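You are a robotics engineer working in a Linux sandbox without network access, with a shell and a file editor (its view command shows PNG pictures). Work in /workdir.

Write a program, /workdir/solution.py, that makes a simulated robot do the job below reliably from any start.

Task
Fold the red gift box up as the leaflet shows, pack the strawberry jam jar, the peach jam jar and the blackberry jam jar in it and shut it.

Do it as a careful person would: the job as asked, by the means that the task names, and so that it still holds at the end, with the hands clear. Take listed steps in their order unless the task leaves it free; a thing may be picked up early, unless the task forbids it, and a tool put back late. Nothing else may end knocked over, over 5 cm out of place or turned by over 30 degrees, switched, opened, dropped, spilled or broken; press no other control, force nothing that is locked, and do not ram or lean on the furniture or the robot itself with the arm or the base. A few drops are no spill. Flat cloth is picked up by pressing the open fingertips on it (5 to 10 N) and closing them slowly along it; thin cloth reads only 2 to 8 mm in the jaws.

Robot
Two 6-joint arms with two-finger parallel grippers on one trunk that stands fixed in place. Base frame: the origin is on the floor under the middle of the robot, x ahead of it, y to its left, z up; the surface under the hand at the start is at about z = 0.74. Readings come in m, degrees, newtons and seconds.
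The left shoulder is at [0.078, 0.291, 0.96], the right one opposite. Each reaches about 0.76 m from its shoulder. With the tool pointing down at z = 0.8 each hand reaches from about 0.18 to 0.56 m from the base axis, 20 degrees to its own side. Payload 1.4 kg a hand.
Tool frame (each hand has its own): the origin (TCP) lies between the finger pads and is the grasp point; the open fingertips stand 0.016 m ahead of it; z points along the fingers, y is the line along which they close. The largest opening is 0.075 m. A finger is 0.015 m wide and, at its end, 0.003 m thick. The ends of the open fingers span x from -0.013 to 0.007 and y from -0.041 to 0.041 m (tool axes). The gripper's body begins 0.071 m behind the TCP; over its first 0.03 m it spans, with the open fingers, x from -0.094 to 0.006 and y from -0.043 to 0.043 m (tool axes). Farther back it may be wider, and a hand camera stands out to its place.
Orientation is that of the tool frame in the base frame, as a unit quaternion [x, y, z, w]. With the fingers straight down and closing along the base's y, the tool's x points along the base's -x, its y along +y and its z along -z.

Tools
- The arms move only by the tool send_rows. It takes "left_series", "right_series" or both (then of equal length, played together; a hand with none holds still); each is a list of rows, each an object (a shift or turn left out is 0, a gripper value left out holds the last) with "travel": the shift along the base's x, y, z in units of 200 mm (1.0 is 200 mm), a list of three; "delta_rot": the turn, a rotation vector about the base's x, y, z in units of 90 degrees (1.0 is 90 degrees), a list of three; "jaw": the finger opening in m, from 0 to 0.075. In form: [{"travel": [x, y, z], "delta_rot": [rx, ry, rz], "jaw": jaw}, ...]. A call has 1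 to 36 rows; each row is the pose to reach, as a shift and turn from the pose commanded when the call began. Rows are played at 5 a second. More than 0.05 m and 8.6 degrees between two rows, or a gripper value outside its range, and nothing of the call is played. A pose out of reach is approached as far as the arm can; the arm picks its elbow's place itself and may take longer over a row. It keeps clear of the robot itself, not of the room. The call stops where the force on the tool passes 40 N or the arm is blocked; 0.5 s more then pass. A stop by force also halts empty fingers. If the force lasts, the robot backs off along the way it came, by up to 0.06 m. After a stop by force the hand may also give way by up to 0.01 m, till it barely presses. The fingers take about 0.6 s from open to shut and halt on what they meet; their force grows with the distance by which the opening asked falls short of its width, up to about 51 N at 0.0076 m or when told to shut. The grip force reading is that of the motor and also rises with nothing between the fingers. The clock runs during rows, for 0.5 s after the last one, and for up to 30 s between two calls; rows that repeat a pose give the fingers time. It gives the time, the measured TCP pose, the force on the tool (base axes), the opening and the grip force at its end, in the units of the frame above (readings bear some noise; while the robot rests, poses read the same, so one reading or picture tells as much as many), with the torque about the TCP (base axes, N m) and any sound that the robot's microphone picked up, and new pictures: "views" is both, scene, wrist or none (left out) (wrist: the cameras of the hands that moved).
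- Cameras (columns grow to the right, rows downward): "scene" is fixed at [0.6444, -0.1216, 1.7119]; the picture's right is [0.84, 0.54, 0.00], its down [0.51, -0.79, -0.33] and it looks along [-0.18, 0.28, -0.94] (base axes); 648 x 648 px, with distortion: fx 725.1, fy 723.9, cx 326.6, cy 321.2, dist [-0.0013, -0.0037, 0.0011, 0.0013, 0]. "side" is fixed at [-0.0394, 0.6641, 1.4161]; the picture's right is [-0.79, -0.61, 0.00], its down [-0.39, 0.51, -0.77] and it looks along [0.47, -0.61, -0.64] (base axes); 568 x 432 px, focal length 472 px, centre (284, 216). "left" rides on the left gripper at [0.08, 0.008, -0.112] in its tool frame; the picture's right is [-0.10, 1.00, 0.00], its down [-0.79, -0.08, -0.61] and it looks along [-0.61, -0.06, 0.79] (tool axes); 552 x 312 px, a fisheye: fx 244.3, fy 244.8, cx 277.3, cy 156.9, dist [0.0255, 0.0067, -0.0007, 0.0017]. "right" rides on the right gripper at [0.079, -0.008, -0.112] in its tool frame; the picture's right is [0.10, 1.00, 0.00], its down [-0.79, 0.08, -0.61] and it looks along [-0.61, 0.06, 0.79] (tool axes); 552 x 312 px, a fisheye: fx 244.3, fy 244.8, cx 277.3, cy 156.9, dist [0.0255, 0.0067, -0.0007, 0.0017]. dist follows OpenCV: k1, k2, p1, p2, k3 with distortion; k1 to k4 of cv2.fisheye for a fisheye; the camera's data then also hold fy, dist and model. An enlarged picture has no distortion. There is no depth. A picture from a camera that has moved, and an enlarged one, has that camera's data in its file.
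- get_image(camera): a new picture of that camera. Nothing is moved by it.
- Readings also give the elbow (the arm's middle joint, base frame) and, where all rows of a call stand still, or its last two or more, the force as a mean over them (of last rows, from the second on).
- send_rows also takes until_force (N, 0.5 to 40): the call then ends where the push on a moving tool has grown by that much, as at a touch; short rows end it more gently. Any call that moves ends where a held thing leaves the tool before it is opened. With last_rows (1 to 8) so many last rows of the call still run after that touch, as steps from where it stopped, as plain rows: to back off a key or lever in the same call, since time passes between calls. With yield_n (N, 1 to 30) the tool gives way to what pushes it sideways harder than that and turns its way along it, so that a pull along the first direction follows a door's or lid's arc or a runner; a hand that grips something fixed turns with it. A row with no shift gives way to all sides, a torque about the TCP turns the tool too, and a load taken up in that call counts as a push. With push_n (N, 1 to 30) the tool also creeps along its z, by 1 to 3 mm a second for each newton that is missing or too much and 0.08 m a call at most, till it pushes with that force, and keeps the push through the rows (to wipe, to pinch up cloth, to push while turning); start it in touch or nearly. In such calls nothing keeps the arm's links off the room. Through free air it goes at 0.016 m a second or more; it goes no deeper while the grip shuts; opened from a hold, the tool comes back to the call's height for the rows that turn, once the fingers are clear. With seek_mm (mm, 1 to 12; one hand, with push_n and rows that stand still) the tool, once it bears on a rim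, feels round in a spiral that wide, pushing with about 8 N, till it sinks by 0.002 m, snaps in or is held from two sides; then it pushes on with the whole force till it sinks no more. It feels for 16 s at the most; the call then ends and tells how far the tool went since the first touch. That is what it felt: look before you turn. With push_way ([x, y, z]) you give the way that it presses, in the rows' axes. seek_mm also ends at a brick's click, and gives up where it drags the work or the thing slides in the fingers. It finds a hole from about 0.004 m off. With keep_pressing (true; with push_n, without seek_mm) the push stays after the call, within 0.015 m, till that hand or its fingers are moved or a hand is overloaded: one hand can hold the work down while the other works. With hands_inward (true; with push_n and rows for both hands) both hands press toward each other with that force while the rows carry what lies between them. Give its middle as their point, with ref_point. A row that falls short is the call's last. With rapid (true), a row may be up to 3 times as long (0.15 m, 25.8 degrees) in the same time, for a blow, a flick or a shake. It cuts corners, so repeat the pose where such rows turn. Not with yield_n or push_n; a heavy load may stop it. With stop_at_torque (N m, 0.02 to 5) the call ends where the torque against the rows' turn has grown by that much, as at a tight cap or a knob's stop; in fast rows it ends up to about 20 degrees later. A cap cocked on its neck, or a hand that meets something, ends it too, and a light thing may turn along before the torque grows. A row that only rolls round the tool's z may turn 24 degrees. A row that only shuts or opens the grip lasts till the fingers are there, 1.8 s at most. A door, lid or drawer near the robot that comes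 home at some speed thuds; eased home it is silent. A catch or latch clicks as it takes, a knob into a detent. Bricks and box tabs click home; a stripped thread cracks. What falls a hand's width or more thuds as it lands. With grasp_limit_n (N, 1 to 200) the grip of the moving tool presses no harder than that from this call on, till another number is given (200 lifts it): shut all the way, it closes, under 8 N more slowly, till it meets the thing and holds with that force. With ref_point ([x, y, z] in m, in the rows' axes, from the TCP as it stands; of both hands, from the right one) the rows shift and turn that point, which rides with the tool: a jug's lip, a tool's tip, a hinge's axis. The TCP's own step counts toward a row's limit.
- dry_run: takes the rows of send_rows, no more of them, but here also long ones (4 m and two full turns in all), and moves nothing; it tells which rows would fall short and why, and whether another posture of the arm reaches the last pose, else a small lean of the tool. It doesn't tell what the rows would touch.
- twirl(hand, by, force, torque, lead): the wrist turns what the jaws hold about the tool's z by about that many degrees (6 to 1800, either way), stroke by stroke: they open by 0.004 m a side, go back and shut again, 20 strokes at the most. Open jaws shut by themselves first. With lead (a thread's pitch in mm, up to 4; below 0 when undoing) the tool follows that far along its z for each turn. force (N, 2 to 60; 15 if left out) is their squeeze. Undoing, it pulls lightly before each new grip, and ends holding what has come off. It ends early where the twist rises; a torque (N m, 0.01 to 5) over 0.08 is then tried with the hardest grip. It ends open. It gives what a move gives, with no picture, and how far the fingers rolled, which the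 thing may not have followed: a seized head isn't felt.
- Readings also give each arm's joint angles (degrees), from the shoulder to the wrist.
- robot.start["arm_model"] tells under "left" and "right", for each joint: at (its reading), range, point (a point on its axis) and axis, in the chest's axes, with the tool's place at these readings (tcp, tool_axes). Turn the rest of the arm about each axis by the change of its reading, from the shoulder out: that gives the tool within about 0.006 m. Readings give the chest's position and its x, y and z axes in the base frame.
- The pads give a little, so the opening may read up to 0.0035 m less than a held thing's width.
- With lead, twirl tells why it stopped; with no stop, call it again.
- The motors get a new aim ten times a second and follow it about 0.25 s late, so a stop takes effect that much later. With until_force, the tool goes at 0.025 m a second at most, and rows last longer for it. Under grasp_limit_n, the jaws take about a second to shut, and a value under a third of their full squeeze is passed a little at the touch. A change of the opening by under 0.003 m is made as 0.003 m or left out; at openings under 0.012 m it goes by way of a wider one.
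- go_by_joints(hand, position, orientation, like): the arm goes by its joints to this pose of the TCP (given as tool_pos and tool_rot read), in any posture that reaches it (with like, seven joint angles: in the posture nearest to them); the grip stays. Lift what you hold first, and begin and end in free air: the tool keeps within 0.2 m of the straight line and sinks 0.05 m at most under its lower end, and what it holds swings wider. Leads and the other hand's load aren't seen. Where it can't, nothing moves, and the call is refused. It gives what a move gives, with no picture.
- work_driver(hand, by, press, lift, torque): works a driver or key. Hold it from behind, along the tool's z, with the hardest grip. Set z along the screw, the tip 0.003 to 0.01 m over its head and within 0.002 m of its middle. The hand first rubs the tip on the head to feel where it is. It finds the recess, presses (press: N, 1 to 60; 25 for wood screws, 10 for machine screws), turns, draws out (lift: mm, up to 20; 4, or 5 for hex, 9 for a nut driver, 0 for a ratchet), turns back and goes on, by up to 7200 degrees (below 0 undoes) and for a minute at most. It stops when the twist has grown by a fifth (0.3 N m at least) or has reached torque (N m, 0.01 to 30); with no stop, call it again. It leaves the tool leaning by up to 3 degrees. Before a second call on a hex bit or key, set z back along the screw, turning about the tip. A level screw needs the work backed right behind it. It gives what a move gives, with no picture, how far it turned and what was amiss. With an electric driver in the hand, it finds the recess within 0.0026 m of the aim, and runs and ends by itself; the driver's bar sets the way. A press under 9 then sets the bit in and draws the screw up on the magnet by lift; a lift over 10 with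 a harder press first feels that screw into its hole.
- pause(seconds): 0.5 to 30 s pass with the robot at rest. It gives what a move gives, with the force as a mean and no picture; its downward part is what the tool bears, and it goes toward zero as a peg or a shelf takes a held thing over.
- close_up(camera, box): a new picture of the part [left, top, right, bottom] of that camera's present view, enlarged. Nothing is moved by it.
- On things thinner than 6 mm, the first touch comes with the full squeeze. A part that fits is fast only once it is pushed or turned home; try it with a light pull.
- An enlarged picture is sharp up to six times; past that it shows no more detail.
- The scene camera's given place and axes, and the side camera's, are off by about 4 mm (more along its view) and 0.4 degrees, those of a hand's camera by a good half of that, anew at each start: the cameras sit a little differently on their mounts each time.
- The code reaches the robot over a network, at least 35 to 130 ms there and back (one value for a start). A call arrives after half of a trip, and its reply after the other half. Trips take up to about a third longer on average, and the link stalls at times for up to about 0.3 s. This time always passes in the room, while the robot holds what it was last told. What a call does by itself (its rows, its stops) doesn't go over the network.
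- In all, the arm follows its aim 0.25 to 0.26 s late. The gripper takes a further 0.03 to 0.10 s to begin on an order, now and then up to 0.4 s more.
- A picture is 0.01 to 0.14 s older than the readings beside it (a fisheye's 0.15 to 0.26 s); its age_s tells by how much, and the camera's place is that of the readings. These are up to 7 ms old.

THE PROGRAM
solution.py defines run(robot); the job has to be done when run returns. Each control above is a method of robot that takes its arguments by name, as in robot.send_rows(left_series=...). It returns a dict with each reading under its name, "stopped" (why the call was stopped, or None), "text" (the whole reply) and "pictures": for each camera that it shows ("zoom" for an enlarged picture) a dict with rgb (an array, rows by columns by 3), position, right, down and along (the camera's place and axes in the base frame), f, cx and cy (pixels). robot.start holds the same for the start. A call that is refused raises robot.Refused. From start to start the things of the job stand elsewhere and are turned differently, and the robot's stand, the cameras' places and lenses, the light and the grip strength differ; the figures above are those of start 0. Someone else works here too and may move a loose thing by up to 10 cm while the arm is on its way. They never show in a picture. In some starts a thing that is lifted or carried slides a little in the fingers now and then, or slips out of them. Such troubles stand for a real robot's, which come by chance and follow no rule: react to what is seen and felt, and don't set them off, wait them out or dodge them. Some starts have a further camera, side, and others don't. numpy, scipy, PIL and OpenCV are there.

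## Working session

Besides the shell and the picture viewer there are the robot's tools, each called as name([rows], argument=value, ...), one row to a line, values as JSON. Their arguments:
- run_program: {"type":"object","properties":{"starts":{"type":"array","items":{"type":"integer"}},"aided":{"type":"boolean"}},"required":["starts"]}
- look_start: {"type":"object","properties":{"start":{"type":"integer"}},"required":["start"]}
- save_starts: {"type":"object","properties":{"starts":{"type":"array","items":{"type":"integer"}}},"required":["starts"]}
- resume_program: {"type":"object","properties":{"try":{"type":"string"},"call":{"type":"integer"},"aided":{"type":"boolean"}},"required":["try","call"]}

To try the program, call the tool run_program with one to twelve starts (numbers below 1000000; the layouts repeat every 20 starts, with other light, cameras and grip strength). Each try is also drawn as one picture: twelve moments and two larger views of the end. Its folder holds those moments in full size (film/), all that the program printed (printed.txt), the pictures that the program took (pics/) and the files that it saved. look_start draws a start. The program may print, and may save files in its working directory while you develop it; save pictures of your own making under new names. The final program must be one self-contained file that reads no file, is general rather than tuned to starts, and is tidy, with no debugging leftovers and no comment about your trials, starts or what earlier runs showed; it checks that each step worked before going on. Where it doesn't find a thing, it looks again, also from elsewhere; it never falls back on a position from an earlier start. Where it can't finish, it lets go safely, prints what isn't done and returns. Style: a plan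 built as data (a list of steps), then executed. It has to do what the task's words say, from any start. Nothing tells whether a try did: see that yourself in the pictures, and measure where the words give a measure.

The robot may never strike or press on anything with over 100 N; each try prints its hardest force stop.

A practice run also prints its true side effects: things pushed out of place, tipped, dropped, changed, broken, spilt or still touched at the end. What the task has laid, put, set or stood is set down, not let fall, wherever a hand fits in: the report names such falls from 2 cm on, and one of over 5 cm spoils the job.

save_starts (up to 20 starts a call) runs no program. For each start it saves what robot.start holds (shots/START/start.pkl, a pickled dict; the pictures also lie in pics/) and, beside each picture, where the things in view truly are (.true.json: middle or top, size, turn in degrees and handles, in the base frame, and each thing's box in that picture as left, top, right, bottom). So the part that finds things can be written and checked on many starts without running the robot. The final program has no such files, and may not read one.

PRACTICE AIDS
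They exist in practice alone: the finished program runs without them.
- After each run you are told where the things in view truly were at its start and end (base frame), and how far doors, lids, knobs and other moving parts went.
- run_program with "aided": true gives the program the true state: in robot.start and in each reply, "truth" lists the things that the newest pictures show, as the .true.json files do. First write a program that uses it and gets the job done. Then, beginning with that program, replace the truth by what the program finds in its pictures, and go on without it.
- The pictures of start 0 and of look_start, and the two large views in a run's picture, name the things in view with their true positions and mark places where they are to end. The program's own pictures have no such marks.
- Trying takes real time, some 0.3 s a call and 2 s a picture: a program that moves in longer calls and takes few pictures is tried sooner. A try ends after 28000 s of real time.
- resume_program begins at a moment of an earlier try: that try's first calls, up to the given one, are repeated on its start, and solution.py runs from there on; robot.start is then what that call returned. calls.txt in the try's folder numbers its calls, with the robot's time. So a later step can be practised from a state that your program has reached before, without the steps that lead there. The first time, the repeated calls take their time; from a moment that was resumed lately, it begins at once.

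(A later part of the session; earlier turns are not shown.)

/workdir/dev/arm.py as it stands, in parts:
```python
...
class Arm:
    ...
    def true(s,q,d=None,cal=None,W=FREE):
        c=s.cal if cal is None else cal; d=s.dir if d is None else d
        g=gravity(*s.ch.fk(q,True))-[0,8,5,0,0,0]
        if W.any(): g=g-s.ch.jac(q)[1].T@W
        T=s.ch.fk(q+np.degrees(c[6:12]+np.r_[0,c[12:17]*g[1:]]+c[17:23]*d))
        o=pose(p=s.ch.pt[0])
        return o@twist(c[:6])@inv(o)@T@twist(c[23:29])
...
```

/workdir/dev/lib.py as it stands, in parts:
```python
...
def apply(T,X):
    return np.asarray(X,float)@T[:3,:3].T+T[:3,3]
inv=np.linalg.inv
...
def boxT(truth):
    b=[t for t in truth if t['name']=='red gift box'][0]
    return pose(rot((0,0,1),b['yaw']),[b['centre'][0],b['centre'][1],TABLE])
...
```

```bash
cd /workdir; ls; ls dev; wc -l dev/*.py
```

```text
dev
pics
runs
shots
solution.py
start0
an
arm.py
box.py
cal10.pkl
dry.py
e1.py
e10.py
e2.py
e3.py
e4.py
e5.py
e6.py
e7.py
e8.py
e9.py
head.py
lib.py
mk.sh
mont.py
ortho.png
prim.py
state
   86 dev/arm.py
   48 dev/box.py
   26 dev/dry.py
   38 dev/e1.py
   16 dev/e10.py
   18 dev/e2.py
   25 dev/e3.py
   19 dev/e4.py
   23 dev/e5.py
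   16 dev/e6.py
   15 dev/e7.py
    6 dev/e8.py
   18 dev/e9.py
   46 dev/head.py
  120 dev/lib.py
   17 dev/mont.py
   27 dev/prim.py
  564 total
```

```bash
cd /workdir; cat dev/lib.py dev/box.py
```

```text
import numpy as np, cv2, pickle
from scipy.spatial.transform import Rotation as Rot
from scipy.optimize import least_squares
np.set_printoptions(precision=4,suppress=True,linewidth=200)
TABLE=0.74
def unit(v):
    v=np.asarray(v,float); return v/np.linalg.norm(v)
def rot(axis,deg):
    a=np.radians(deg); x,y,z=axis
    K=np.array([[0,-z,y],[z,0,-x],[-y,x,0.]])
    return np.eye(3)+np.sin(a)*K+(1-np.cos(a))*K@K
def pose(R=np.eye(3),p=(0,0,0)):
    T=np.eye(4); T[:3,:3]=R; T[:3,3]=p; return T
def apply(T,X):
    return np.asarray(X,float)@T[:3,:3].T+T[:3,3]
inv=np.linalg.inv
def rvec(R): return Rot.from_matrix(R).as_rotvec()
def rmat(v): return Rot.from_rotvec(v).as_matrix()
class Chain:
    def __init__(s,start,side):
        m=start['arm_model'][side]; k=[0,1,3,4,5,6]
        C=np.array(start['chest axes']).T; c=np.array(start['chest position'])
        s.q0=np.array(m['at'])[k]; s.lim=np.array(m['range'])[k]
        s.pt=np.array(m['point'])[k]@C.T+c; s.ax=np.array([unit(C@a) for a in np.array(m['axis'])[k]])
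        s.T0=pose(Rot.from_matrix(C@np.array(m['tool_axes']).T).as_matrix(),C@m['tcp']+c)
    def fk(s,q,full=False):
        R=np.eye(3); p=np.zeros(3); P=[];A=[]
        for pt,ax,d in zip(s.pt,s.ax,q-s.q0):
            P.append(R@pt+p); A.append(R@ax)
            Q=rot(ax,d); p=p+R@(pt-Q@pt); R=R@Q
        T=pose(R,p)@s.T0
        return (T,np.array(P),np.array(A)) if full else T
    def jac(s,q):
        T,P,A=s.fk(q,True)
        return T,np.vstack([np.cross(A,T[:3,3]-P).T,A.T])
    def ik(s,G,q=None,n=40):
        q=np.array(s.q0 if q is None else q,float)
        W=np.array([1,1,1,.2,.2,.2])
        for _ in range(n):
            T,J=s.jac(q); e=np.r_[G[:3,3]-T[:3,3],rvec(G[:3,:3]@T[:3,:3].T)]*W
            if np.linalg.norm(e)<2e-5: break
            J=J*W[:,None]; d=np.degrees(np.linalg.solve(J.T@J+1e-5*np.eye(6),J.T@e))
            q=np.clip(q+d*min(1,25/max(abs(d))),s.lim[:,0],s.lim[:,1])
        return q,np.linalg.norm(e)
    def posture(s,G):
        """closed-form joint angles for a tool pose; None out of reach"""
        up=np.array([0,0,1.]); r0=np.cross(s.ax[1],up); r0*=np.sign(r0@(s.pt[3]-s.pt[0])); n0=np.cross(up,r0); z0=s.T0[:3,2]
        W0=s.pt[5]+s.ax[5]*((s.pt[4]-s.pt[5])@s.ax[5]); W=apply(G@inv(s.T0),W0); z=G[:3,2]
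        plane=lambda v,r:complex(v@r,-v[2])
        r=unit((W-s.pt[0])*[1,1,0]); n=np.cross(up,r)
        a,b,w=(plane(v,r0) for v in (s.pt[2]-s.pt[1],s.pt[3]-s.pt[2],W0-s.pt[3]))
        hand=plane(z,r)/abs(plane(z,r))*abs(w); D=plane(W-s.pt[0],r)-plane(s.pt[1]-s.pt[0],r0)-hand
        k=(abs(a)**2+abs(D)**2-abs(b)**2)/(2*abs(a)*abs(D))
        if abs(k)>=1: return None
        A=D/abs(D)*abs(a)*np.exp(-1j*np.arccos(k)); t=np.angle([A/a,(D-A)/b,hand/w])
        d=np.degrees([np.arctan2(r@n0,r@r0),t[0],t[1]-t[0],t[2]-t[1],np.arcsin(z0@n0)-np.arcsin(np.clip(z@n,-1,1)),0])
        sign=np.sign((s.ax*[up,n0,n0,n0,np.cross(W0-s.pt[3],n0)*-1,z0]).sum(1)); d*=sign
        X=s.fk(s.q0+d)[:3,:3].T@G[:3,:3]; d[5]=sign[5]*np.degrees(np.arctan2(X[1,0],X[0,0]))
        mid=s.lim.mean(1); return (s.q0+d-mid+180)%360-180+mid
    def margin(s,q): return -99 if q is None else min((q-s.lim[:,0]).min(),(s.lim[:,1]-q).min())
def tool(z,x):
    z=unit(z); x=unit(np.asarray(x,float)-z*(z@x)); return np.c_[x,np.cross(z,x),z]
def readT(r,side): return pose(Rot.from_quat(r[side+'_tool_rot']).as_matrix(),r[side+'_tool_pos'])
def readq(r,side): return np.array(r[side+'_joint angles'])[[0,1,3,4,5,6]]
def camT(p): return pose(Rot.from_matrix(np.c_[p['right'],p['down'],p['along']]).as_matrix(),p['position'])
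def project(p,X,T=None):
    T=camT(p) if T is None else T
    d=(np.atleast_2d(X)-T[:3,3])@T[:3,:3]; k=p.get('dist')
    if p.get('model')=='fisheye':
        r=np.hypot(d[:,0],d[:,1])+1e-12; t=np.arctan2(r,d[:,2]); t2=t*t
        xy=d[:,:2]*(t*(1+t2*(k[0]+t2*(k[1]+t2*(k[2]+t2*k[3]))))/r)[:,None]
    else:
        xy=d[:,:2]/np.maximum(d[:,2:],1e-3)
        if k is not None:
            x,y=xy.T; r2=np.minimum(x*x+y*y,2); g=1+r2*(k[0]+r2*k[1])
            xy=np.c_[x*g+2*k[2]*x*y+k[3]*(r2+2*x*x),y*g+k[2]*(r2+2*y*y)+2*k[3]*x*y]
    return xy*[p['f'],p.get('fy',p['f'])]+[p['cx'],p['cy']]
HALF=np.array([(0,245.2),(52.4,245.2),(61.3,243.6),(68.3,238.8),(73,231.8),(74.6,223),(74.6,194.6),(80,194.4),(80,187.2),(127.9,170.2),(127.9,145.2),(120,134.5),(112,125.5),(103.5,117.8),(95.5,112.2),(87,108.6),(80,107.2),(80,104.7),(87.6,104.6),(87.8,102.2),(104.6,101.1),(129.4,86.5),(129.4,53.9),(125.4,49.8),(88,49.8),(88,47),(90.7,46.8),(96,47.8),(149.3,47.8),(149.3,43.7),(155.7,43.7),(211,40.7),(211,10),(214,8.2),(214,-8.2),(211,-10),(211,-40.7),(155.7,-43.7),(149.3,-43.7),(149.3,-47.8),(96,-47.8),(90.7,-46.8),(88,-47),(88,-49.8),(125.4,-49.8),(129.4,-53.9),(129.4,-86.5),(104.6,-101.1),(87.8,-102.2),(87.6,-104.2),(11,-104.2),(9.3,-99),(5.4,-95),(0,-93.4)])/1000
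OUT=np.vstack([HALF,(HALF*[-1,1])[-2:0:-1]])
def boxT(truth):
    b=[t for t in truth if t['name']=='red gift box'][0]
    return pose(rot((0,0,1),b['yaw']),[b['centre'][0],b['centre'][1],TABLE])
def angles(truth):
    return {t['name'][13:]:t['now'] for t in truth if 'now' in t}
def between(A,B,t):
    return pose(rmat(t*rvec(B[:3,:3]@A[:3,:3].T))@A[:3,:3],A[:3,3]+t*(B[:3,3]-A[:3,3]))
def steps(A,B,v=0.03,w=7):
    n=int(np.ceil(max(np.linalg.norm(B[:3,3]-A[:3,3])/v,np.degrees(np.linalg.norm(rvec(B[:3,:3]@A[:3,:3].T)))/w,1e-6)))
    return [between(A,B,(i+1)/n) for i in range(n)]
def row(C,T,jaw=None):
    r={'travel':list((T[:3,3]-C[:3,3])/0.2),'delta_rot':list(rvec(T[:3,:3]@C[:3,:3].T)/(np.pi/2))}
    if jaw is not None: r['jaw']=float(jaw)
    return r
def strip(r): return {k:v for k,v in r.items() if k!='pictures'}
def outline_samples(step=0.004,z=0.0012):
    P=[];D=[]
    for a,b in zip(OUT,np.roll(OUT,-1,0)):
        L=np.linalg.norm(b-a)
        if L<0.007: continue
        n=max(1,int((L-0.003)/step))
        for t in (np.arange(n)+0.5)/n:
            X=a+(b-a)*(0.0015+t*(L-0.003))/L
            if 0.044<abs(X[1])<0.052 and 0.085<abs(X[0])<0.131: continue
            P.append([*X,z]); D.append([*(b-a)/L,0])
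    return np.array(P),np.array(D)
def twist(x): return pose(rmat(x[3:6]),x[:3])
def gauss_newton(f,x,scale,prior,n=5,x0=0):
    x=np.array(x,float); prior=np.asarray(prior,float)
    for _ in range(n):
        r=f(x); J=np.array([(f(x+d)-r)/1e-5 for d in np.eye(len(x))*1e-5]).T
        w=1/(1+(r/scale)**2)/scale**2
        H=J.T@(J*w[:,None])+np.diag(prior**-2)
        x=x-np.linalg.solve(H,J.T@(w*r)+(x-x0)/prior**2)
    return x,f(x),inv(H)
def gravity(T,P,A):
    c=np.array([(P[1]+P[2])/2,(P[2]+P[3])/2,(P[3]+P[4])/2,P[5],apply(T,[-0.035,0,-0.11])]); m=np.array([1.47,0.98,0.47,0.4,0.7])*9.81
    out=np.zeros(6)
    for j in range(1,6):
        s=(m[j-1:,None]*(c[j-1:]-P[j])).sum(0); out[j]=A[j][1]*s[0]-A[j][0]*s[1]
    return out
def both(half): return half+[(-x,y) for x,y in half[::-1] if x]
def ends(half): return half+[(x,-y) for x,y in half[::-1]]
EAR=[(87.4,49.8),(125.4,49.8),(129.4,53.9),(129.4,86.5),(104.6,101.1),(87.4,102.2)]
# name: parent, a point of the crease, its axis, outline in the flat blank (mm)
PANELS={'base':(None,(0,0),(1,0),both([(90.7,-46.6),(90.7,46.6)])),
 'front':('base',(0,-46.6),(-1,0),both([(0,-93.4),(5.4,-95),(9.3,-99),(11,-104.2),(87.5,-104.2),(87.5,-46.6)])),
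 'back':('base',(0,46.6),(1,0),both([(87.5,46.6),(87.5,104.4)])),
 'lid':('back',(0,104.4),(1,0),both([(80,104.4),(80,194.6)])),
 'tuck':('lid',(0,194.6),(1,0),both([(74.6,194.6),(74.6,223),(73,231.8),(68.3,238.8),(61.3,243.6),(52.4,245.2)]))}
for e,s in (('L',-1),('R',1)):
    for n,parent,x,outline in (('ear_f','front',87.4,[(x,-y) for x,y in EAR]),('ear_b','back',87.4,EAR),
        ('wing','lid',79.4,[(79.4,107.2),(87,108.6),(95.5,112.2),(103.5,117.8),(112,125.5),(120,134.5),(127.9,145.2),(127.9,170.2),(79.4,187.3)]),
        ('outer','base',90.7,ends([(90.7,46.8),(96,47.8),(149.2,47.8)])),('top','outer'+e,149.2,ends([(149.2,43.7),(155.7,43.7)])),
        ('inner','top'+e,155.7,ends([(155.7,43.7),(211,40.7),(211,10),(214,8.2)]))):
        PANELS[n+e]=(parent,(s*x,0),(0,-s),[(s*a,b) for a,b in outline])
def frames(ang,B=np.eye(4)):
    F={}
    for n,(parent,p,ax,_) in PANELS.items():
        R=rot((*ax,0),ang.get(n,0)); p=np.array([*p,1.5])/1000
        F[n]=F.get(parent,B)@pose(R,p-R@p)
    return F
def polygon(n): return np.array([(*p,1.5) for p in PANELS[n][3]])/1000
TN={'front wall':'front','back wall':'back','lid':'lid','tuck flap':'tuck'}
for e,w in (('L','left'),('R','right')):
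    TN.update({f'{w} front ear':'ear_f'+e,f'{w} back ear':'ear_b'+e,f'{w} lid wing':'wing'+e,f'{w} outer wall':'outer'+e,f'{w} wall top':'top'+e,f'{w} inner wall':'inner'+e})
def line(*pts,step=6):
    return np.vstack([np.linspace(a,b,int(np.linalg.norm(np.subtract(b,a))/step)+2) for a,b in zip(pts,pts[1:])])
def hand_points(gap):
    g=gap*500; P=[]
    for s in (-1,1):
        for prof in ([(16,0),(-15,0),(-32,2),(-50,4),(-68,4)],[(16,2.5),(-10,7),(-32,18),(-50,27),(-68,27)]):
            back=[-6,-38 if prof[1][0]==-15 else -32,-55,-94,-94]
            for t in np.linspace(0,1,7):
                P.append(line(*[(6+t*(b-6),s*(g+w),z) for (z,w),b in zip(prof,back)]))
    for z in (-64,-86): P.append(line((6,44,z),(6,-44,z),(-94,-44,z),(-94,44,z),(6,44,z)))
    for a in np.arange(0,6.28,0.5): P.append(line((-44+29*np.cos(a),29*np.sin(a),-86),(-44+29*np.cos(a),29*np.sin(a),-200),step=12))
    P.append(line((-15,0,-123),(75,0,-123)))
    P.append(np.array([(85+x,y,-121+z) for x,z in ((15,0),(-15,0),(0,15),(0,-15)) for y in (-19,0,19)]))
    return np.vstack(P)/1000
def clearance(X,ang,B,skip=()):
    out={'table':(X[:,2]-TABLE).min()}
    for n,T in frames(ang,B).items():
        if n in skip: continue
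        Y=apply(inv(T),X); poly=polygon(n)[:,:2]; a=poly; d=np.roll(poly,-1,0)-a; v=Y[:,None,:2]-a
        t=np.clip((v*d).sum(2)/(d*d).sum(1),0,1); e=np.linalg.norm(v-t[...,None]*d,axis=2).min(1)
        inside=(((v[...,1]>0)!=(v[...,1]>d[:,1]))&(v[...,0]<d[:,0]*v[...,1]/np.where(d[:,1]==0,1e-9,d[:,1]))).sum(1)%2==1
        out[n]=np.hypot(np.where(inside,0,e),Y[:,2]-0.0015).min()-0.0015
    return out
```

```bash
cd /workdir; cat dev/arm.py dev/head.py dev/prim.py dev/e10.py dev/dry.py dev/mk.sh
```

```text
PRIOR=np.r_[[.008]*3,[.02]*3,[.035]*6,np.radians([.08,.1,.8,.8,.8]),np.radians([.15]*6),[.002]*3,[.015]*3]
KP=np.array([80,80,80,10,10,10.])
TIP=np.array([0,0,0.016]); FREE=np.zeros(6)
class Arm:
    def __init__(s,start,side):
        s.side=side; s.ch=Chain(start,side); s.cal=np.zeros(len(PRIOR)); s.cmd=readT(start,side); s.q=readq(start,side); s.dir=np.zeros(6)
        s.mount=inv(s.cmd)@camT(start['pictures'][side]); s.jaw=0.075; s.W=FREE; s.goal=s.q.copy(); s.bias=np.zeros(6)
    def true(s,q,d=None,cal=None,W=FREE):
        c=s.cal if cal is None else cal; d=s.dir if d is None else d
        g=gravity(*s.ch.fk(q,True))-[0,8,5,0,0,0]
        if W.any(): g=g-s.ch.jac(q)[1].T@W
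        T=s.ch.fk(q+np.degrees(c[6:12]+np.r_[0,c[12:17]*g[1:]]+c[17:23]*d))
        o=pose(p=s.ch.pt[0])
        return o@twist(c[:6])@inv(o)@T@twist(c[23:29])
    def solve(s,G,q,d=None,W=FREE):
        for _ in range(3):
            q,e=s.ch.ik(G@inv(s.true(q,d,W=W))@s.ch.fk(q),q)
        return q,e
    def band(s,q,tau=0):
        g=abs(gravity(*s.ch.fk(q,True))-tau)
        return np.array([.35,.1,.1,.43,.54,.68])+g*[0,.125,.185,.78,.9,.7]
    def command(s,q,d,W):
        tau=s.ch.jac(q)[1].T@W
        return s.ch.fk(q+d*s.band(q,tau)+s.bias+np.degrees(tau/KP))
    def plan(s,poses):
        q=s.goal; d=s.dir.copy(); out=[]
        for G,W in poses:
            n,e=s.solve(G,q,d,W)
            if e>1e-3: print('IK miss',s.side,e,n); raise SystemError('ik')
            d=np.clip(d+(n-q)/0.12,-1,1); q=n
            out.append((s.command(q,d,W),q,d,W))
        return out
    def update(s,r):
        s.q=s.ch.ik(readT(r,s.side),readq(r,s.side),4)[0]
    @property
    def T(s): return s.true(s.q,W=s.W)
    @property
    def aim(s): return s.true(s.goal,W=s.W)
def at(tip,R,pt=TIP): return pose(R,np.asarray(tip)-R@pt)
def lean(toward,tilt,cam):
    h=unit([toward[0],toward[1],0]); Q=rot(np.cross(h,(0,0,1)),tilt)
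    return Q@tool((0,0,-1),[cam[0],cam[1],0])
class Ctl:
    def __init__(s,robot,start):
        s.moved=[]; s.robot=robot; s.arm={h:Arm(start,h) for h in ('left','right')}; s.last=robot.start
    def travel(s,h,G,jaw={},**kw):
        a=s.arm[h]; q=a.ch.posture(G); assert a.ch.margin(q)>0,q
        q=a.solve(G,q)[0]; n=int(abs(q-a.goal).max()/5)+1; a.bias=np.zeros(6)
        return s.move({h:[a.true(a.goal+(q-a.goal)*(i+1)/n) for i in range(n-1)]+[G]},jaw,v=0.04,w=7.5,**kw)
    def servo(s,h,n=5,tol=0.0008):
        a=s.arm[h]
        for k in range(n):
            e=a.goal-a.q; D=inv(a.aim)@a.T
            if np.linalg.norm(apply(D,TIP)-TIP)<tol and np.linalg.norm(rvec(D[:3,:3]))<tol/0.12: break
            off=abs(e)>0.06; same=e*a.dir>0
            a.bias=np.clip(a.bias+e*(off&same),-1,1); a.dir=np.where(off,np.sign(e),a.dir)
            s.play({h:[(a.command(a.goal,a.dir,a.W),a.goal,a.dir,a.W)]*2})
    def move(s,paths,jaw={},v=0.02,w=5,settle=2,**kw):
        P={}
        for h,path in paths.items():
            a=s.arm[h]; T=a.aim; seq=[]; W0=a.W
            for G in path:
                G,W=G if isinstance(G,tuple) else (G,FREE)
                S=steps(T,G,v,w); S+=[G]*(int(np.linalg.norm((W-W0)[:3])/2.5)-len(S))
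                seq+=[(X,W0+(W-W0)*(i+1)/len(S)) for i,X in enumerate(S)]; T=G; W0=W
            P[h]=seq
        n=max(map(len,P.values()))+settle
        P={h:s.arm[h].plan(seq+[seq[-1]]*(n-len(seq))) for h,seq in P.items()}
        for h in jaw: s.arm[h].jaw=jaw[h]
        return s.play(P,**kw)
    def play(s,P,**kw):
        rows={h:[] for h in P}; C={h:s.arm[h].cmd for h in P}
        for now in zip(*P.values()):
            k=max(len(steps(C[h],x[0],0.045,8)) for h,x in zip(P,now))
            for h,x in zip(P,now):
                rows[h]+=[(between(C[h],x[0],(j+1)/k),*x[1:]) for j in range(k)]; C[h]=x[0]
        P=rows; n=len(P[h])
        for i in range(0,n,36):
            r=s.robot.send_rows(**{h+'_series':[row(s.arm[h].cmd,T,s.arm[h].jaw) for T,*_ in P[h][i:i+36]] for h in P},**kw)
            for h in P:
                a=s.arm[h]; a.cmd,a.goal,a.dir,a.W=P[h][i:i+36][-1]
            for a in s.arm.values(): a.update(r)
            odd=[k for k in r if 'out of reach' in k]
            if r['stopped'] or odd: print('ODD',r['stopped'],[r[k] for k in odd]); raise SystemError('odd')
        s.last=r; s.moved=list(P)
        return r
class S: pass
def setup(robot):
    global c,L,R,rb
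    rb=robot; c=Ctl(robot,pickle.load(open('/workdir/shots/10/start.pkl','rb'))); cal=pickle.load(open('/workdir/dev/cal10.pkl','rb'))
    for h in cal: c.arm[h].cal=cal[h]
    L,R=c.arm['left'],c.arm['right']; S.ang={}; S.k=0; S.B=None
    if robot.start['clock']>0:
        st=pickle.load(open('/workdir/dev/state/%.1f.pkl'%robot.start['clock'],'rb'))
        for h in c.arm: c.arm[h].__dict__.update(st[h])
        S.ang=st['ang']; S.B=st['B']
    else: see(robot.start['truth']); S.B=S.now
def mark(n=''):
    r=rb.pause(seconds=0.5); c.last=r
    for a in c.arm.values(): a.update(r)
    st={h:{k:v for k,v in a.__dict__.items() if k!='ch'} for h,a in c.arm.items()}; st.update(ang=S.ang,B=S.B)
    pickle.dump(st,open('/workdir/dev/state/%.1f.pkl'%r['clock'],'wb')); print('MARK',n,'clock',r['clock'])
def see(t):
    S.ang.update({TN[k]:v for k,v in angles(t).items()})
    b=[x for x in t if x['name']=='red gift box']
    if b: S.now=boxT(t); S.z=(round((b[0]['centre'][2]-TABLE)*1e3),b[0]['tilt'])
def P(x,y,z,o,F=None,pt=TIP):
    T=at(apply(S.B,np.array([x,y,z])/1000),S.B[:3,:3]@o,pt)
    if F is None: return T
    F=S.B[:3,:3]@np.array(F,float); return T,np.r_[F,np.cross(T[:3,:3]@pt,F)]
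def rep(n,pic=None,pt=TIP,sync=False):
    r=c.last; old=dict(S.ang)
    for cam in (pic or '').split():
        r2=rb.get_image(camera=cam); cv2.imwrite(f'p{S.k:02d}_{n}_{cam}.png',r2['pictures'][cam]['rgb'][:,:,::-1]); see(r2['truth'])
    if not pic: see(r['truth'])
    S.k+=1; D=inv(S.B)@S.now; i=lambda v:','.join('%.0f'%x for x in v)
    print(n,*[f"{h[0]}({i(apply(inv(S.now)@c.arm[h].T,pt if h==c.moved[0] else TIP)*1e3)}) F({i(S.B[:3,:3].T@r[h+'_wrist_force'])}) g{r[h+'_finger_gap']*1e3:.1f}" for h in c.moved],*[f'{k}={v:.1f}' for k,v in S.ang.items() if abs(v-old.get(k,0))>0.4],'box',i([*D[:2,3]*1e3,np.degrees(np.arctan2(D[1,0],D[0,0])),*S.z]),r.get('sound') or r.get('heard') or '')
    if sync: S.B=S.now
def zoom(n,h,pt,half=26):
    p=rb.start['pictures'].get(h) or pickle.load(open('/workdir/shots/10/start.pkl','rb'))['pictures'][h]; u=project(p,pt,c.arm[h].mount)[0]
    if hasattr(rb,'close_up'):
        z=rb.close_up(camera=h,box=[int(u[0]-half),int(u[1]-half),int(u[0]+half),int(u[1]+half)])['pictures']['zoom']
        cv2.imwrite(f'z{S.k:02d}_{n}.png',z['rgb'][:,:,::-1])
def check(h,G,gap,ang=None,skip=()):
    a=c.arm[h]; G=G[0] if isinstance(G,tuple) else G; q=a.ch.posture(G); e=a.ch.margin(q)<0
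    d=clearance(apply(G,hand_points(gap)),S.ang if ang is None else ang,S.B,skip)
    print('  check',h,q is not None and q.round(),'MISS' if e>1e-3 else '',{k:round(v*1e3) for k,v in d.items() if v<0.012},'xmin %.2f'%apply(G,hand_points(gap))[:,0].min())

def run(robot):
    setup(robot)
    try: main()
    except SystemError: print('ABORT')
def fpt(o,d,gap,out=0):
    """tool point at the tip of the finger that lies toward box direction d"""
    return np.array([0,np.sign(o[:,1]@[d[0],d[1],0])*(gap/2+out),0.016])
def local(h,pt,panel):
    return (apply(inv(frames(S.ang,S.now)[panel])@c.arm[h].T,pt)*1e3).round(1)
def Q(h,xy,out,cam,gap,roll,panel,squeeze=10,press=15,w=3,l0=-3.2,pics=False):
    """finger 1's pad at xy; finger 2 toward out"""
    a=c.arm[h]; o=lambda ln:lean(out,ln,cam); inn=-np.array(out); pt=fpt(o(0),inn,gap); Fz=(0,0,-press)
    z=lambda n:pics and zoom(n,h,fpt(o(0),out,c.last[h+'_finger_gap']),18)
    c.move({h:[P(*xy,8,o(l0),pt=pt)]},jaw={h:gap},v=0.02); c.servo(h)
    G=P(*xy,4,o(l0),pt=pt)
    c.move({h:[G,(G,P(*xy,4,o(l0),Fz,pt*[1,l0>-1,1])[1])]},v=0.002); rep('press',pt=pt); z('press')
    c.move({h:[(a.aim,a.W)]},jaw={h:0},settle=4,grasp_limit_n=7)
    c.move({h:[(a.aim,a.W)]},jaw={h:0},settle=2,grasp_limit_n=squeeze)
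    pt=fpt(o(0),inn,c.last[h+'_finger_gap']); rep('squeeze',pt=pt); xy=apply(inv(S.B)@a.T,pt)[:2]*1e3; z('sq')
    for r in roll:
        g=c.last[h+'_finger_gap']
        c.move({h:[P(*xy,4+2*np.sin(np.radians(r)),o(r),Fz,pt)]},w=w); rep(f"roll{r} S{c.last[h+'_grasp_force']}",pt=pt); z(f'r{r}')
        if c.last[h+'_finger_gap']<g-0.008: break
    pt=fpt(o(0),inn,0.075)
    c.move({h:[P(*xy,8,o(r),pt=pt)]},jaw={h:0.075},settle=4,v=0.003); rep('open',pt=pt,sync=True)
    return o,pt,xy
def hold(h,xy,toward,tilt,cam,gap=0.05,press=15,via=80):
    o=lean(toward,tilt,cam); z=4+6*np.sin(np.radians(tilt))
    c.travel(h,P(*xy,via,o),{h:gap}); c.move({h:[P(*xy,z+4,o)]}); c.move({h:[P(*xy,z,o),P(*xy,z,o,(0,0,-press))]},v=0.003)
def on(panel,xyz,ang):
    T=frames({**S.ang,**ang})[panel]; return apply(T,np.array(xyz)/1000)*1e3,T[:3,2]
def main():
    out=(-1,0); cam=(0,-1); h='left'
    c.travel(h,P(-180,25,80,lean(out,0,cam)))
    o,pt,xy=Q(h,(-152,25),out,cam,0.064,(15,30,45,55),'innerL')
    rb.pause(seconds=5); rep('wait','scene',sync=True)
    c.move({h:[P(-150,25,60,o(20),pt=pt)]})
    def grip(a,r=35,z=1.5,F=None,rel=90):
        p,n=on('innerL',(-155.7-r,0,z),{'innerL':a,'topL':0,'outerL':0}); return P(*p,o(a-rel),F)
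    a0=S.ang['innerL']+S.ang['topL']
    c.move({h:[P(-230,0,70,o(-50)),grip(40,60),grip(40)]},jaw={h:0.03},v=0.01); rep('straddle')
    c.move({h:[grip(40)]},jaw={h:0},grasp_limit_n=30,settle=5); rep('pinch','left',sync=True); mark()
    for a in (70,90,110,130,145):
        c.move({h:[grip(b,F=(0,0,-5)) for b in np.arange(S.ang['innerL']+5,a+4,5)]},w=4); rep(f'to{a}')
        top=S.ang['innerL']; a0=max(40,top-45)
        c.move({h:[grip(b) for b in np.arange(a,a0-1,-5)]},jaw={h:0.035},w=4); rep('rest',sync=True)
        c.move({h:[grip(max(40,S.ang['innerL']))]}); c.move({h:[grip(max(40,S.ang['innerL']))]},jaw={h:0},settle=5)
# offline dry run of solution.py: ideal robot, catches IK and python errors.  usage: dry.py [clock]
import sys,os,pickle,numpy as np,io,contextlib
os.chdir('/tmp'); G={}; exec(open('/workdir/solution.py').read(),G)
st=pickle.load(open('/workdir/shots/10/start.pkl','rb')); st['truth']=[dict(name='red gift box',centre=[0.349,0.135,0.741],yaw=-94,tilt=0)]
if len(sys.argv)>1: st['clock']=float(sys.argv[1])
from scipy.spatial.transform import Rotation as Rot
class Rb:
    start=st; Refused=Exception; n=0
    def r(s):
        r=dict(st,stopped=None,clock=-1.0,truth=[])
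        if not hasattr(G['S'],'now'): G['S'].now=G['S'].B; G['S'].z=(0,0)
        for h,a in G['c'].arm.items():
            T=a.ch.fk(a.goal); r[h+'_tool_pos']=T[:3,3]; r[h+'_tool_rot']=Rot.from_matrix(T[:3,:3]).as_quat(); r[h+'_joint angles']=np.insert(a.goal,2,0)
            if a.jaw>0: s.__dict__[h]=a.jaw
            r[h+'_finger_gap']=max(a.jaw,s.__dict__.get(h,0)-0.004 if s.__dict__.get(h,0)>0.055 else 0.002)
        return r
    def send_rows(s,**k): s.n+=1; return s.r()
    def pause(s,**k): return s.r()
    def get_image(s,camera): return dict(pictures={camera:st['pictures'][camera]},truth=[])
G['Arm'].update=lambda s,r:setattr(s,'q',s.goal)
o=io.StringIO(); rb=Rb()
try:
    with contextlib.redirect_stdout(o): G['run'](rb)
    print('dry ok, calls',rb.n); print('\n'.join(l for l in o.getvalue().split('\n') if 'check' in l))
except BaseException as e:
    import traceback; print('\n'.join(o.getvalue().split('\n')[-4:])); print(traceback.format_exc()[-500:])
cd /workdir; cat dev/lib.py dev/box.py dev/arm.py dev/head.py dev/prim.py dev/$1.py > solution.py
```

View /workdir/start0/pics/000_scene.png

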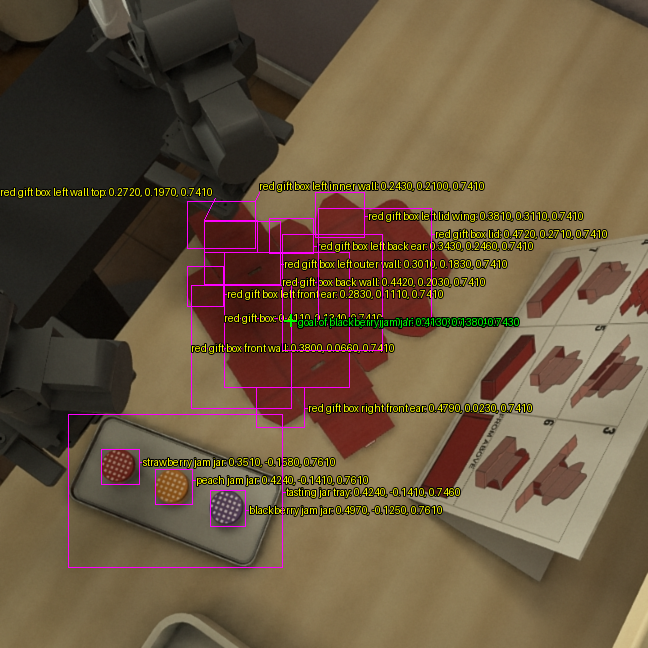

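```bash
cd /workdir; ls runs | tail -5; ls runs/027*; ls pics | head -30; ls dev/an; python3 - <<'E'
import json
t=json.load(open('shots/10/pics/000_scene.true.json')) if __import__('os').path.exists('shots/10/pics/000_scene.true.json') else None
import glob
print(glob.glob('shots/10/*'),glob.glob('shots/10/*/*'))
print(json.dumps(t)[:3000])
E
```

```text
023_start10
024_start10
025_start10
026_start10
027_start10
calls.txt
film
film.png
printed.txt
solution.py
an.py
an2.py
an3.py
an4.py
an5.py
cal.py
['shots/10/start.pkl', 'shots/10/pics'] ['shots/10/pics/000_scene.png', 'shots/10/pics/000_left.json', 'shots/10/pics/000_left.png', 'shots/10/pics/000_side.true.json', 'shots/10/pics/000_scene.json', 'shots/10/pics/000_scene.true.json', 'shots/10/pics/000_right.true.json', 'shots/10/pics/000_right.png', 'shots/10/pics/000_left.true.json', 'shots/10/pics/000_side.json', 'shots/10/pics/000_right.json', 'shots/10/pics/000_side.png']
{"time_s": 0.0, "things": [{"name": "red gift box", "centre": [0.349, 0.135, 0.741], "size": [0.181, 0.093, 0.003], "yaw": -94.0, "tilt": 0, "foot_top_z": [0.74, 0.743], "box": [295, 389, 358, 482]}, {"name": "strawberry jam jar", "centre": [0.284, -0.252, 0.761], "size": [0.042, 0.042, 0.035], "yaw": -77.0, "tilt": 0, "foot_top_z": [0.744, 0.779], "box": [337, 171, 363, 201]}, {"name": "red gift box inside", "top": [0.353, 0.135, 0.743], "size": [0.137, 0.066], "yaw": -94.0}, {"name": "peach jam jar", "centre": [0.357, -0.235, 0.761], "size": [0.042, 0.042, 0.035], "yaw": -77.0, "tilt": 0, "foot_top_z": [0.744, 0.779], "box": [294, 185, 319, 213]}, {"name": "blackberry jam jar", "centre": [0.43, -0.218, 0.761], "size": [0.042, 0.042, 0.035], "yaw": -77.0, "tilt": 0, "foot_top_z": [0.744, 0.779], "box": [250, 195, 276, 226]}, {"name": "tasting jar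 tray", "centre": [0.357, -0.235, 0.746], "size": [0.12, 0.26, 0.013], "yaw": -77.0, "tilt": 0, "foot_top_z": [0.74, 0.753], "box": [225, 153, 389, 253]}, {"name": "red gift box front wall", "centre": [0.274, 0.14, 0.741], "moves": "turns", "axis": [0.07, 1.0, 0.0], "pivot": [0.303, 0.138, 0.741], "now": 0.0, "shut_open": [90.0, 0.0], "box": [356, 380, 396, 480]}, {"name": "red gift box right front ear", "centre": [0.268, 0.033, 0.741], "handles": [[0.271, 0.018, 0.741]], "moves": "turns", "axis": [-1.0, 0.07, 0.0], "pivot": [0.267, 0.053, 0.741], "now": -0.0, "shut_open": [90.0, 0.0]}, {"name": "red gift box right outer wall", "centre": [0.341, 0.015, 0.741], "moves": "turns", "axis": [-1.0, 0.07, 0.0], "pivot": [0.343, 0.044, 0.741], "now": -0.0, "shut_open": [90.0, 0.0]}, {"name": "red gift box right inner wall", "centre": [0.336, -0.049, 0.741], "handles": [[0.335, -0.069, 0.741]], "moves": "turns", "axis": [-1.0, 0.07, 0.0], "pivot": [0.338, -0.02, 0.741], "now": -0.0, "shut_open": [90.0, 0.0]}, {"name": "red gift box back wall", "centre": [0.425, 0.13, 0.741], "moves": "turns", "axis": [-0.07, -1.0, 0.0], "pivot": [0.396, 0.132, 0.741], "now": -0.0, "shut_open": [90.0, 0.0], "box": [256, 365, 297, 480]}, {"name": "red gift box right wall top", "centre": [0.338, -0.017, 0.741], "moves": "turns", "axis": [-1.0, 0.07, 0.0], "pivot": [0.339, -0.014, 0.741], "now": -0.0, "shut_open": [90.0, 0.0]}, {"name": "red gift box right back ear", "centre": [0.415, 0.022, 0.741], "handles": [[0.411, 0.008, 0.741]], "moves": "turns", "axis": [-1.0, 0.07, 0.0], "pivot": [0.419, 0.042, 0.741], "now": 0.0, "shut_open": [90.0, 0.0], "box": [262, 339, 276, 365]}, {"name": "red gift box left front ear", "centre": [0.283, 0.247, 0.741], "handles": [[0.288, 0.261, 0.741]], "moves": "turns",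 "axis": [1.0, -0.07, 0.0], "pivot": [0.279, 0.227, 0.741], "now": -0.0, "shut_open": [90.0, 0.0], "box": [359, 479, 395, 509]}, {"name": "red gift box left outer wall", "centre": [0.358, 0.255, 0.741], "moves": "turns", "axis": [1.0, -0.07, 0.0], "pivot": [0.355, 0.225, 0.741], "now": -0.0, "shut_open": [90.0, 0.0], "box": [294, 482, 35
```

```bash
cd /workdir; python3 - <<'E'
import json,numpy as np
exec(open('dev/lib.py').read())
seen={}
for s in range(20):
  for cam in ('scene','side'):
    try: t=json.load(open(f'shots/{s}/pics/000_{cam}.true.json'))['things']
    except: continue
    B=boxT(t)
    for x in t:
        if 'handles' in x: seen.setdefault(x['name'],[]).append(apply(inv(B),x['handles'])*1e3)
        for k in x: seen.setdefault('keys',set()).add(k)
for k,v in seen.items(): print(k,v if k=='keys' else np.mean(v,0).round(1))
t=json.load(open(f'shots/10/pics/000_scene.true.json'))
print([x['name'] for x in t['things']], t.keys())
E
sed -i "s/S.ang={}; S.k=0/S.ang={n:0 for n in PANELS}; S.k=0/" dev/head.py; sh dev/mk.sh e10; python3 dev/dry.py
```

```text
keys {'centre', 'foot_top_z', 'box', 'top', 'neck', 'tilt', 'axis', 'name', 'top_z', 'handles', 'lies_open', 'pivot', 'yaw', 'corners', 'own_corners', 'size', 'moves', 'shut_open', 'now'}
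red gift box left front ear [[-121.7  -70.2    1. ]]
red gift box left inner wall [[-204.9    0.7    1. ]]
red gift box left back ear [[-121.7   70.3    1. ]]
red gift box left lid wing [[-120.   158.9    1. ]]
red gift box right front ear [[121.9 -70.3   1. ]]
red gift box right back ear [[122.   70.2   1. ]]
red gift box right inner wall [[204.7  -0.1   1. ]]
red gift box right lid wing [[120.4 158.    1. ]]
red gift box tuck flap [[  1.5 237.4   1. ]]
['red gift box', 'strawberry jam jar', 'red gift box inside', 'peach jam jar', 'blackberry jam jar', 'tasting jar tray', 'red gift box front wall', 'red gift box right front ear', 'red gift box right outer wall', 'red gift box right inner wall', 'red gift box back wall', 'red gift box right wall top', 'red gift box right back ear', 'red gift box left front ear', 'red gift box left outer wall', 'red gift box left back ear'] dict_keys(['time_s', 'things'])
dry ok, calls 13
```

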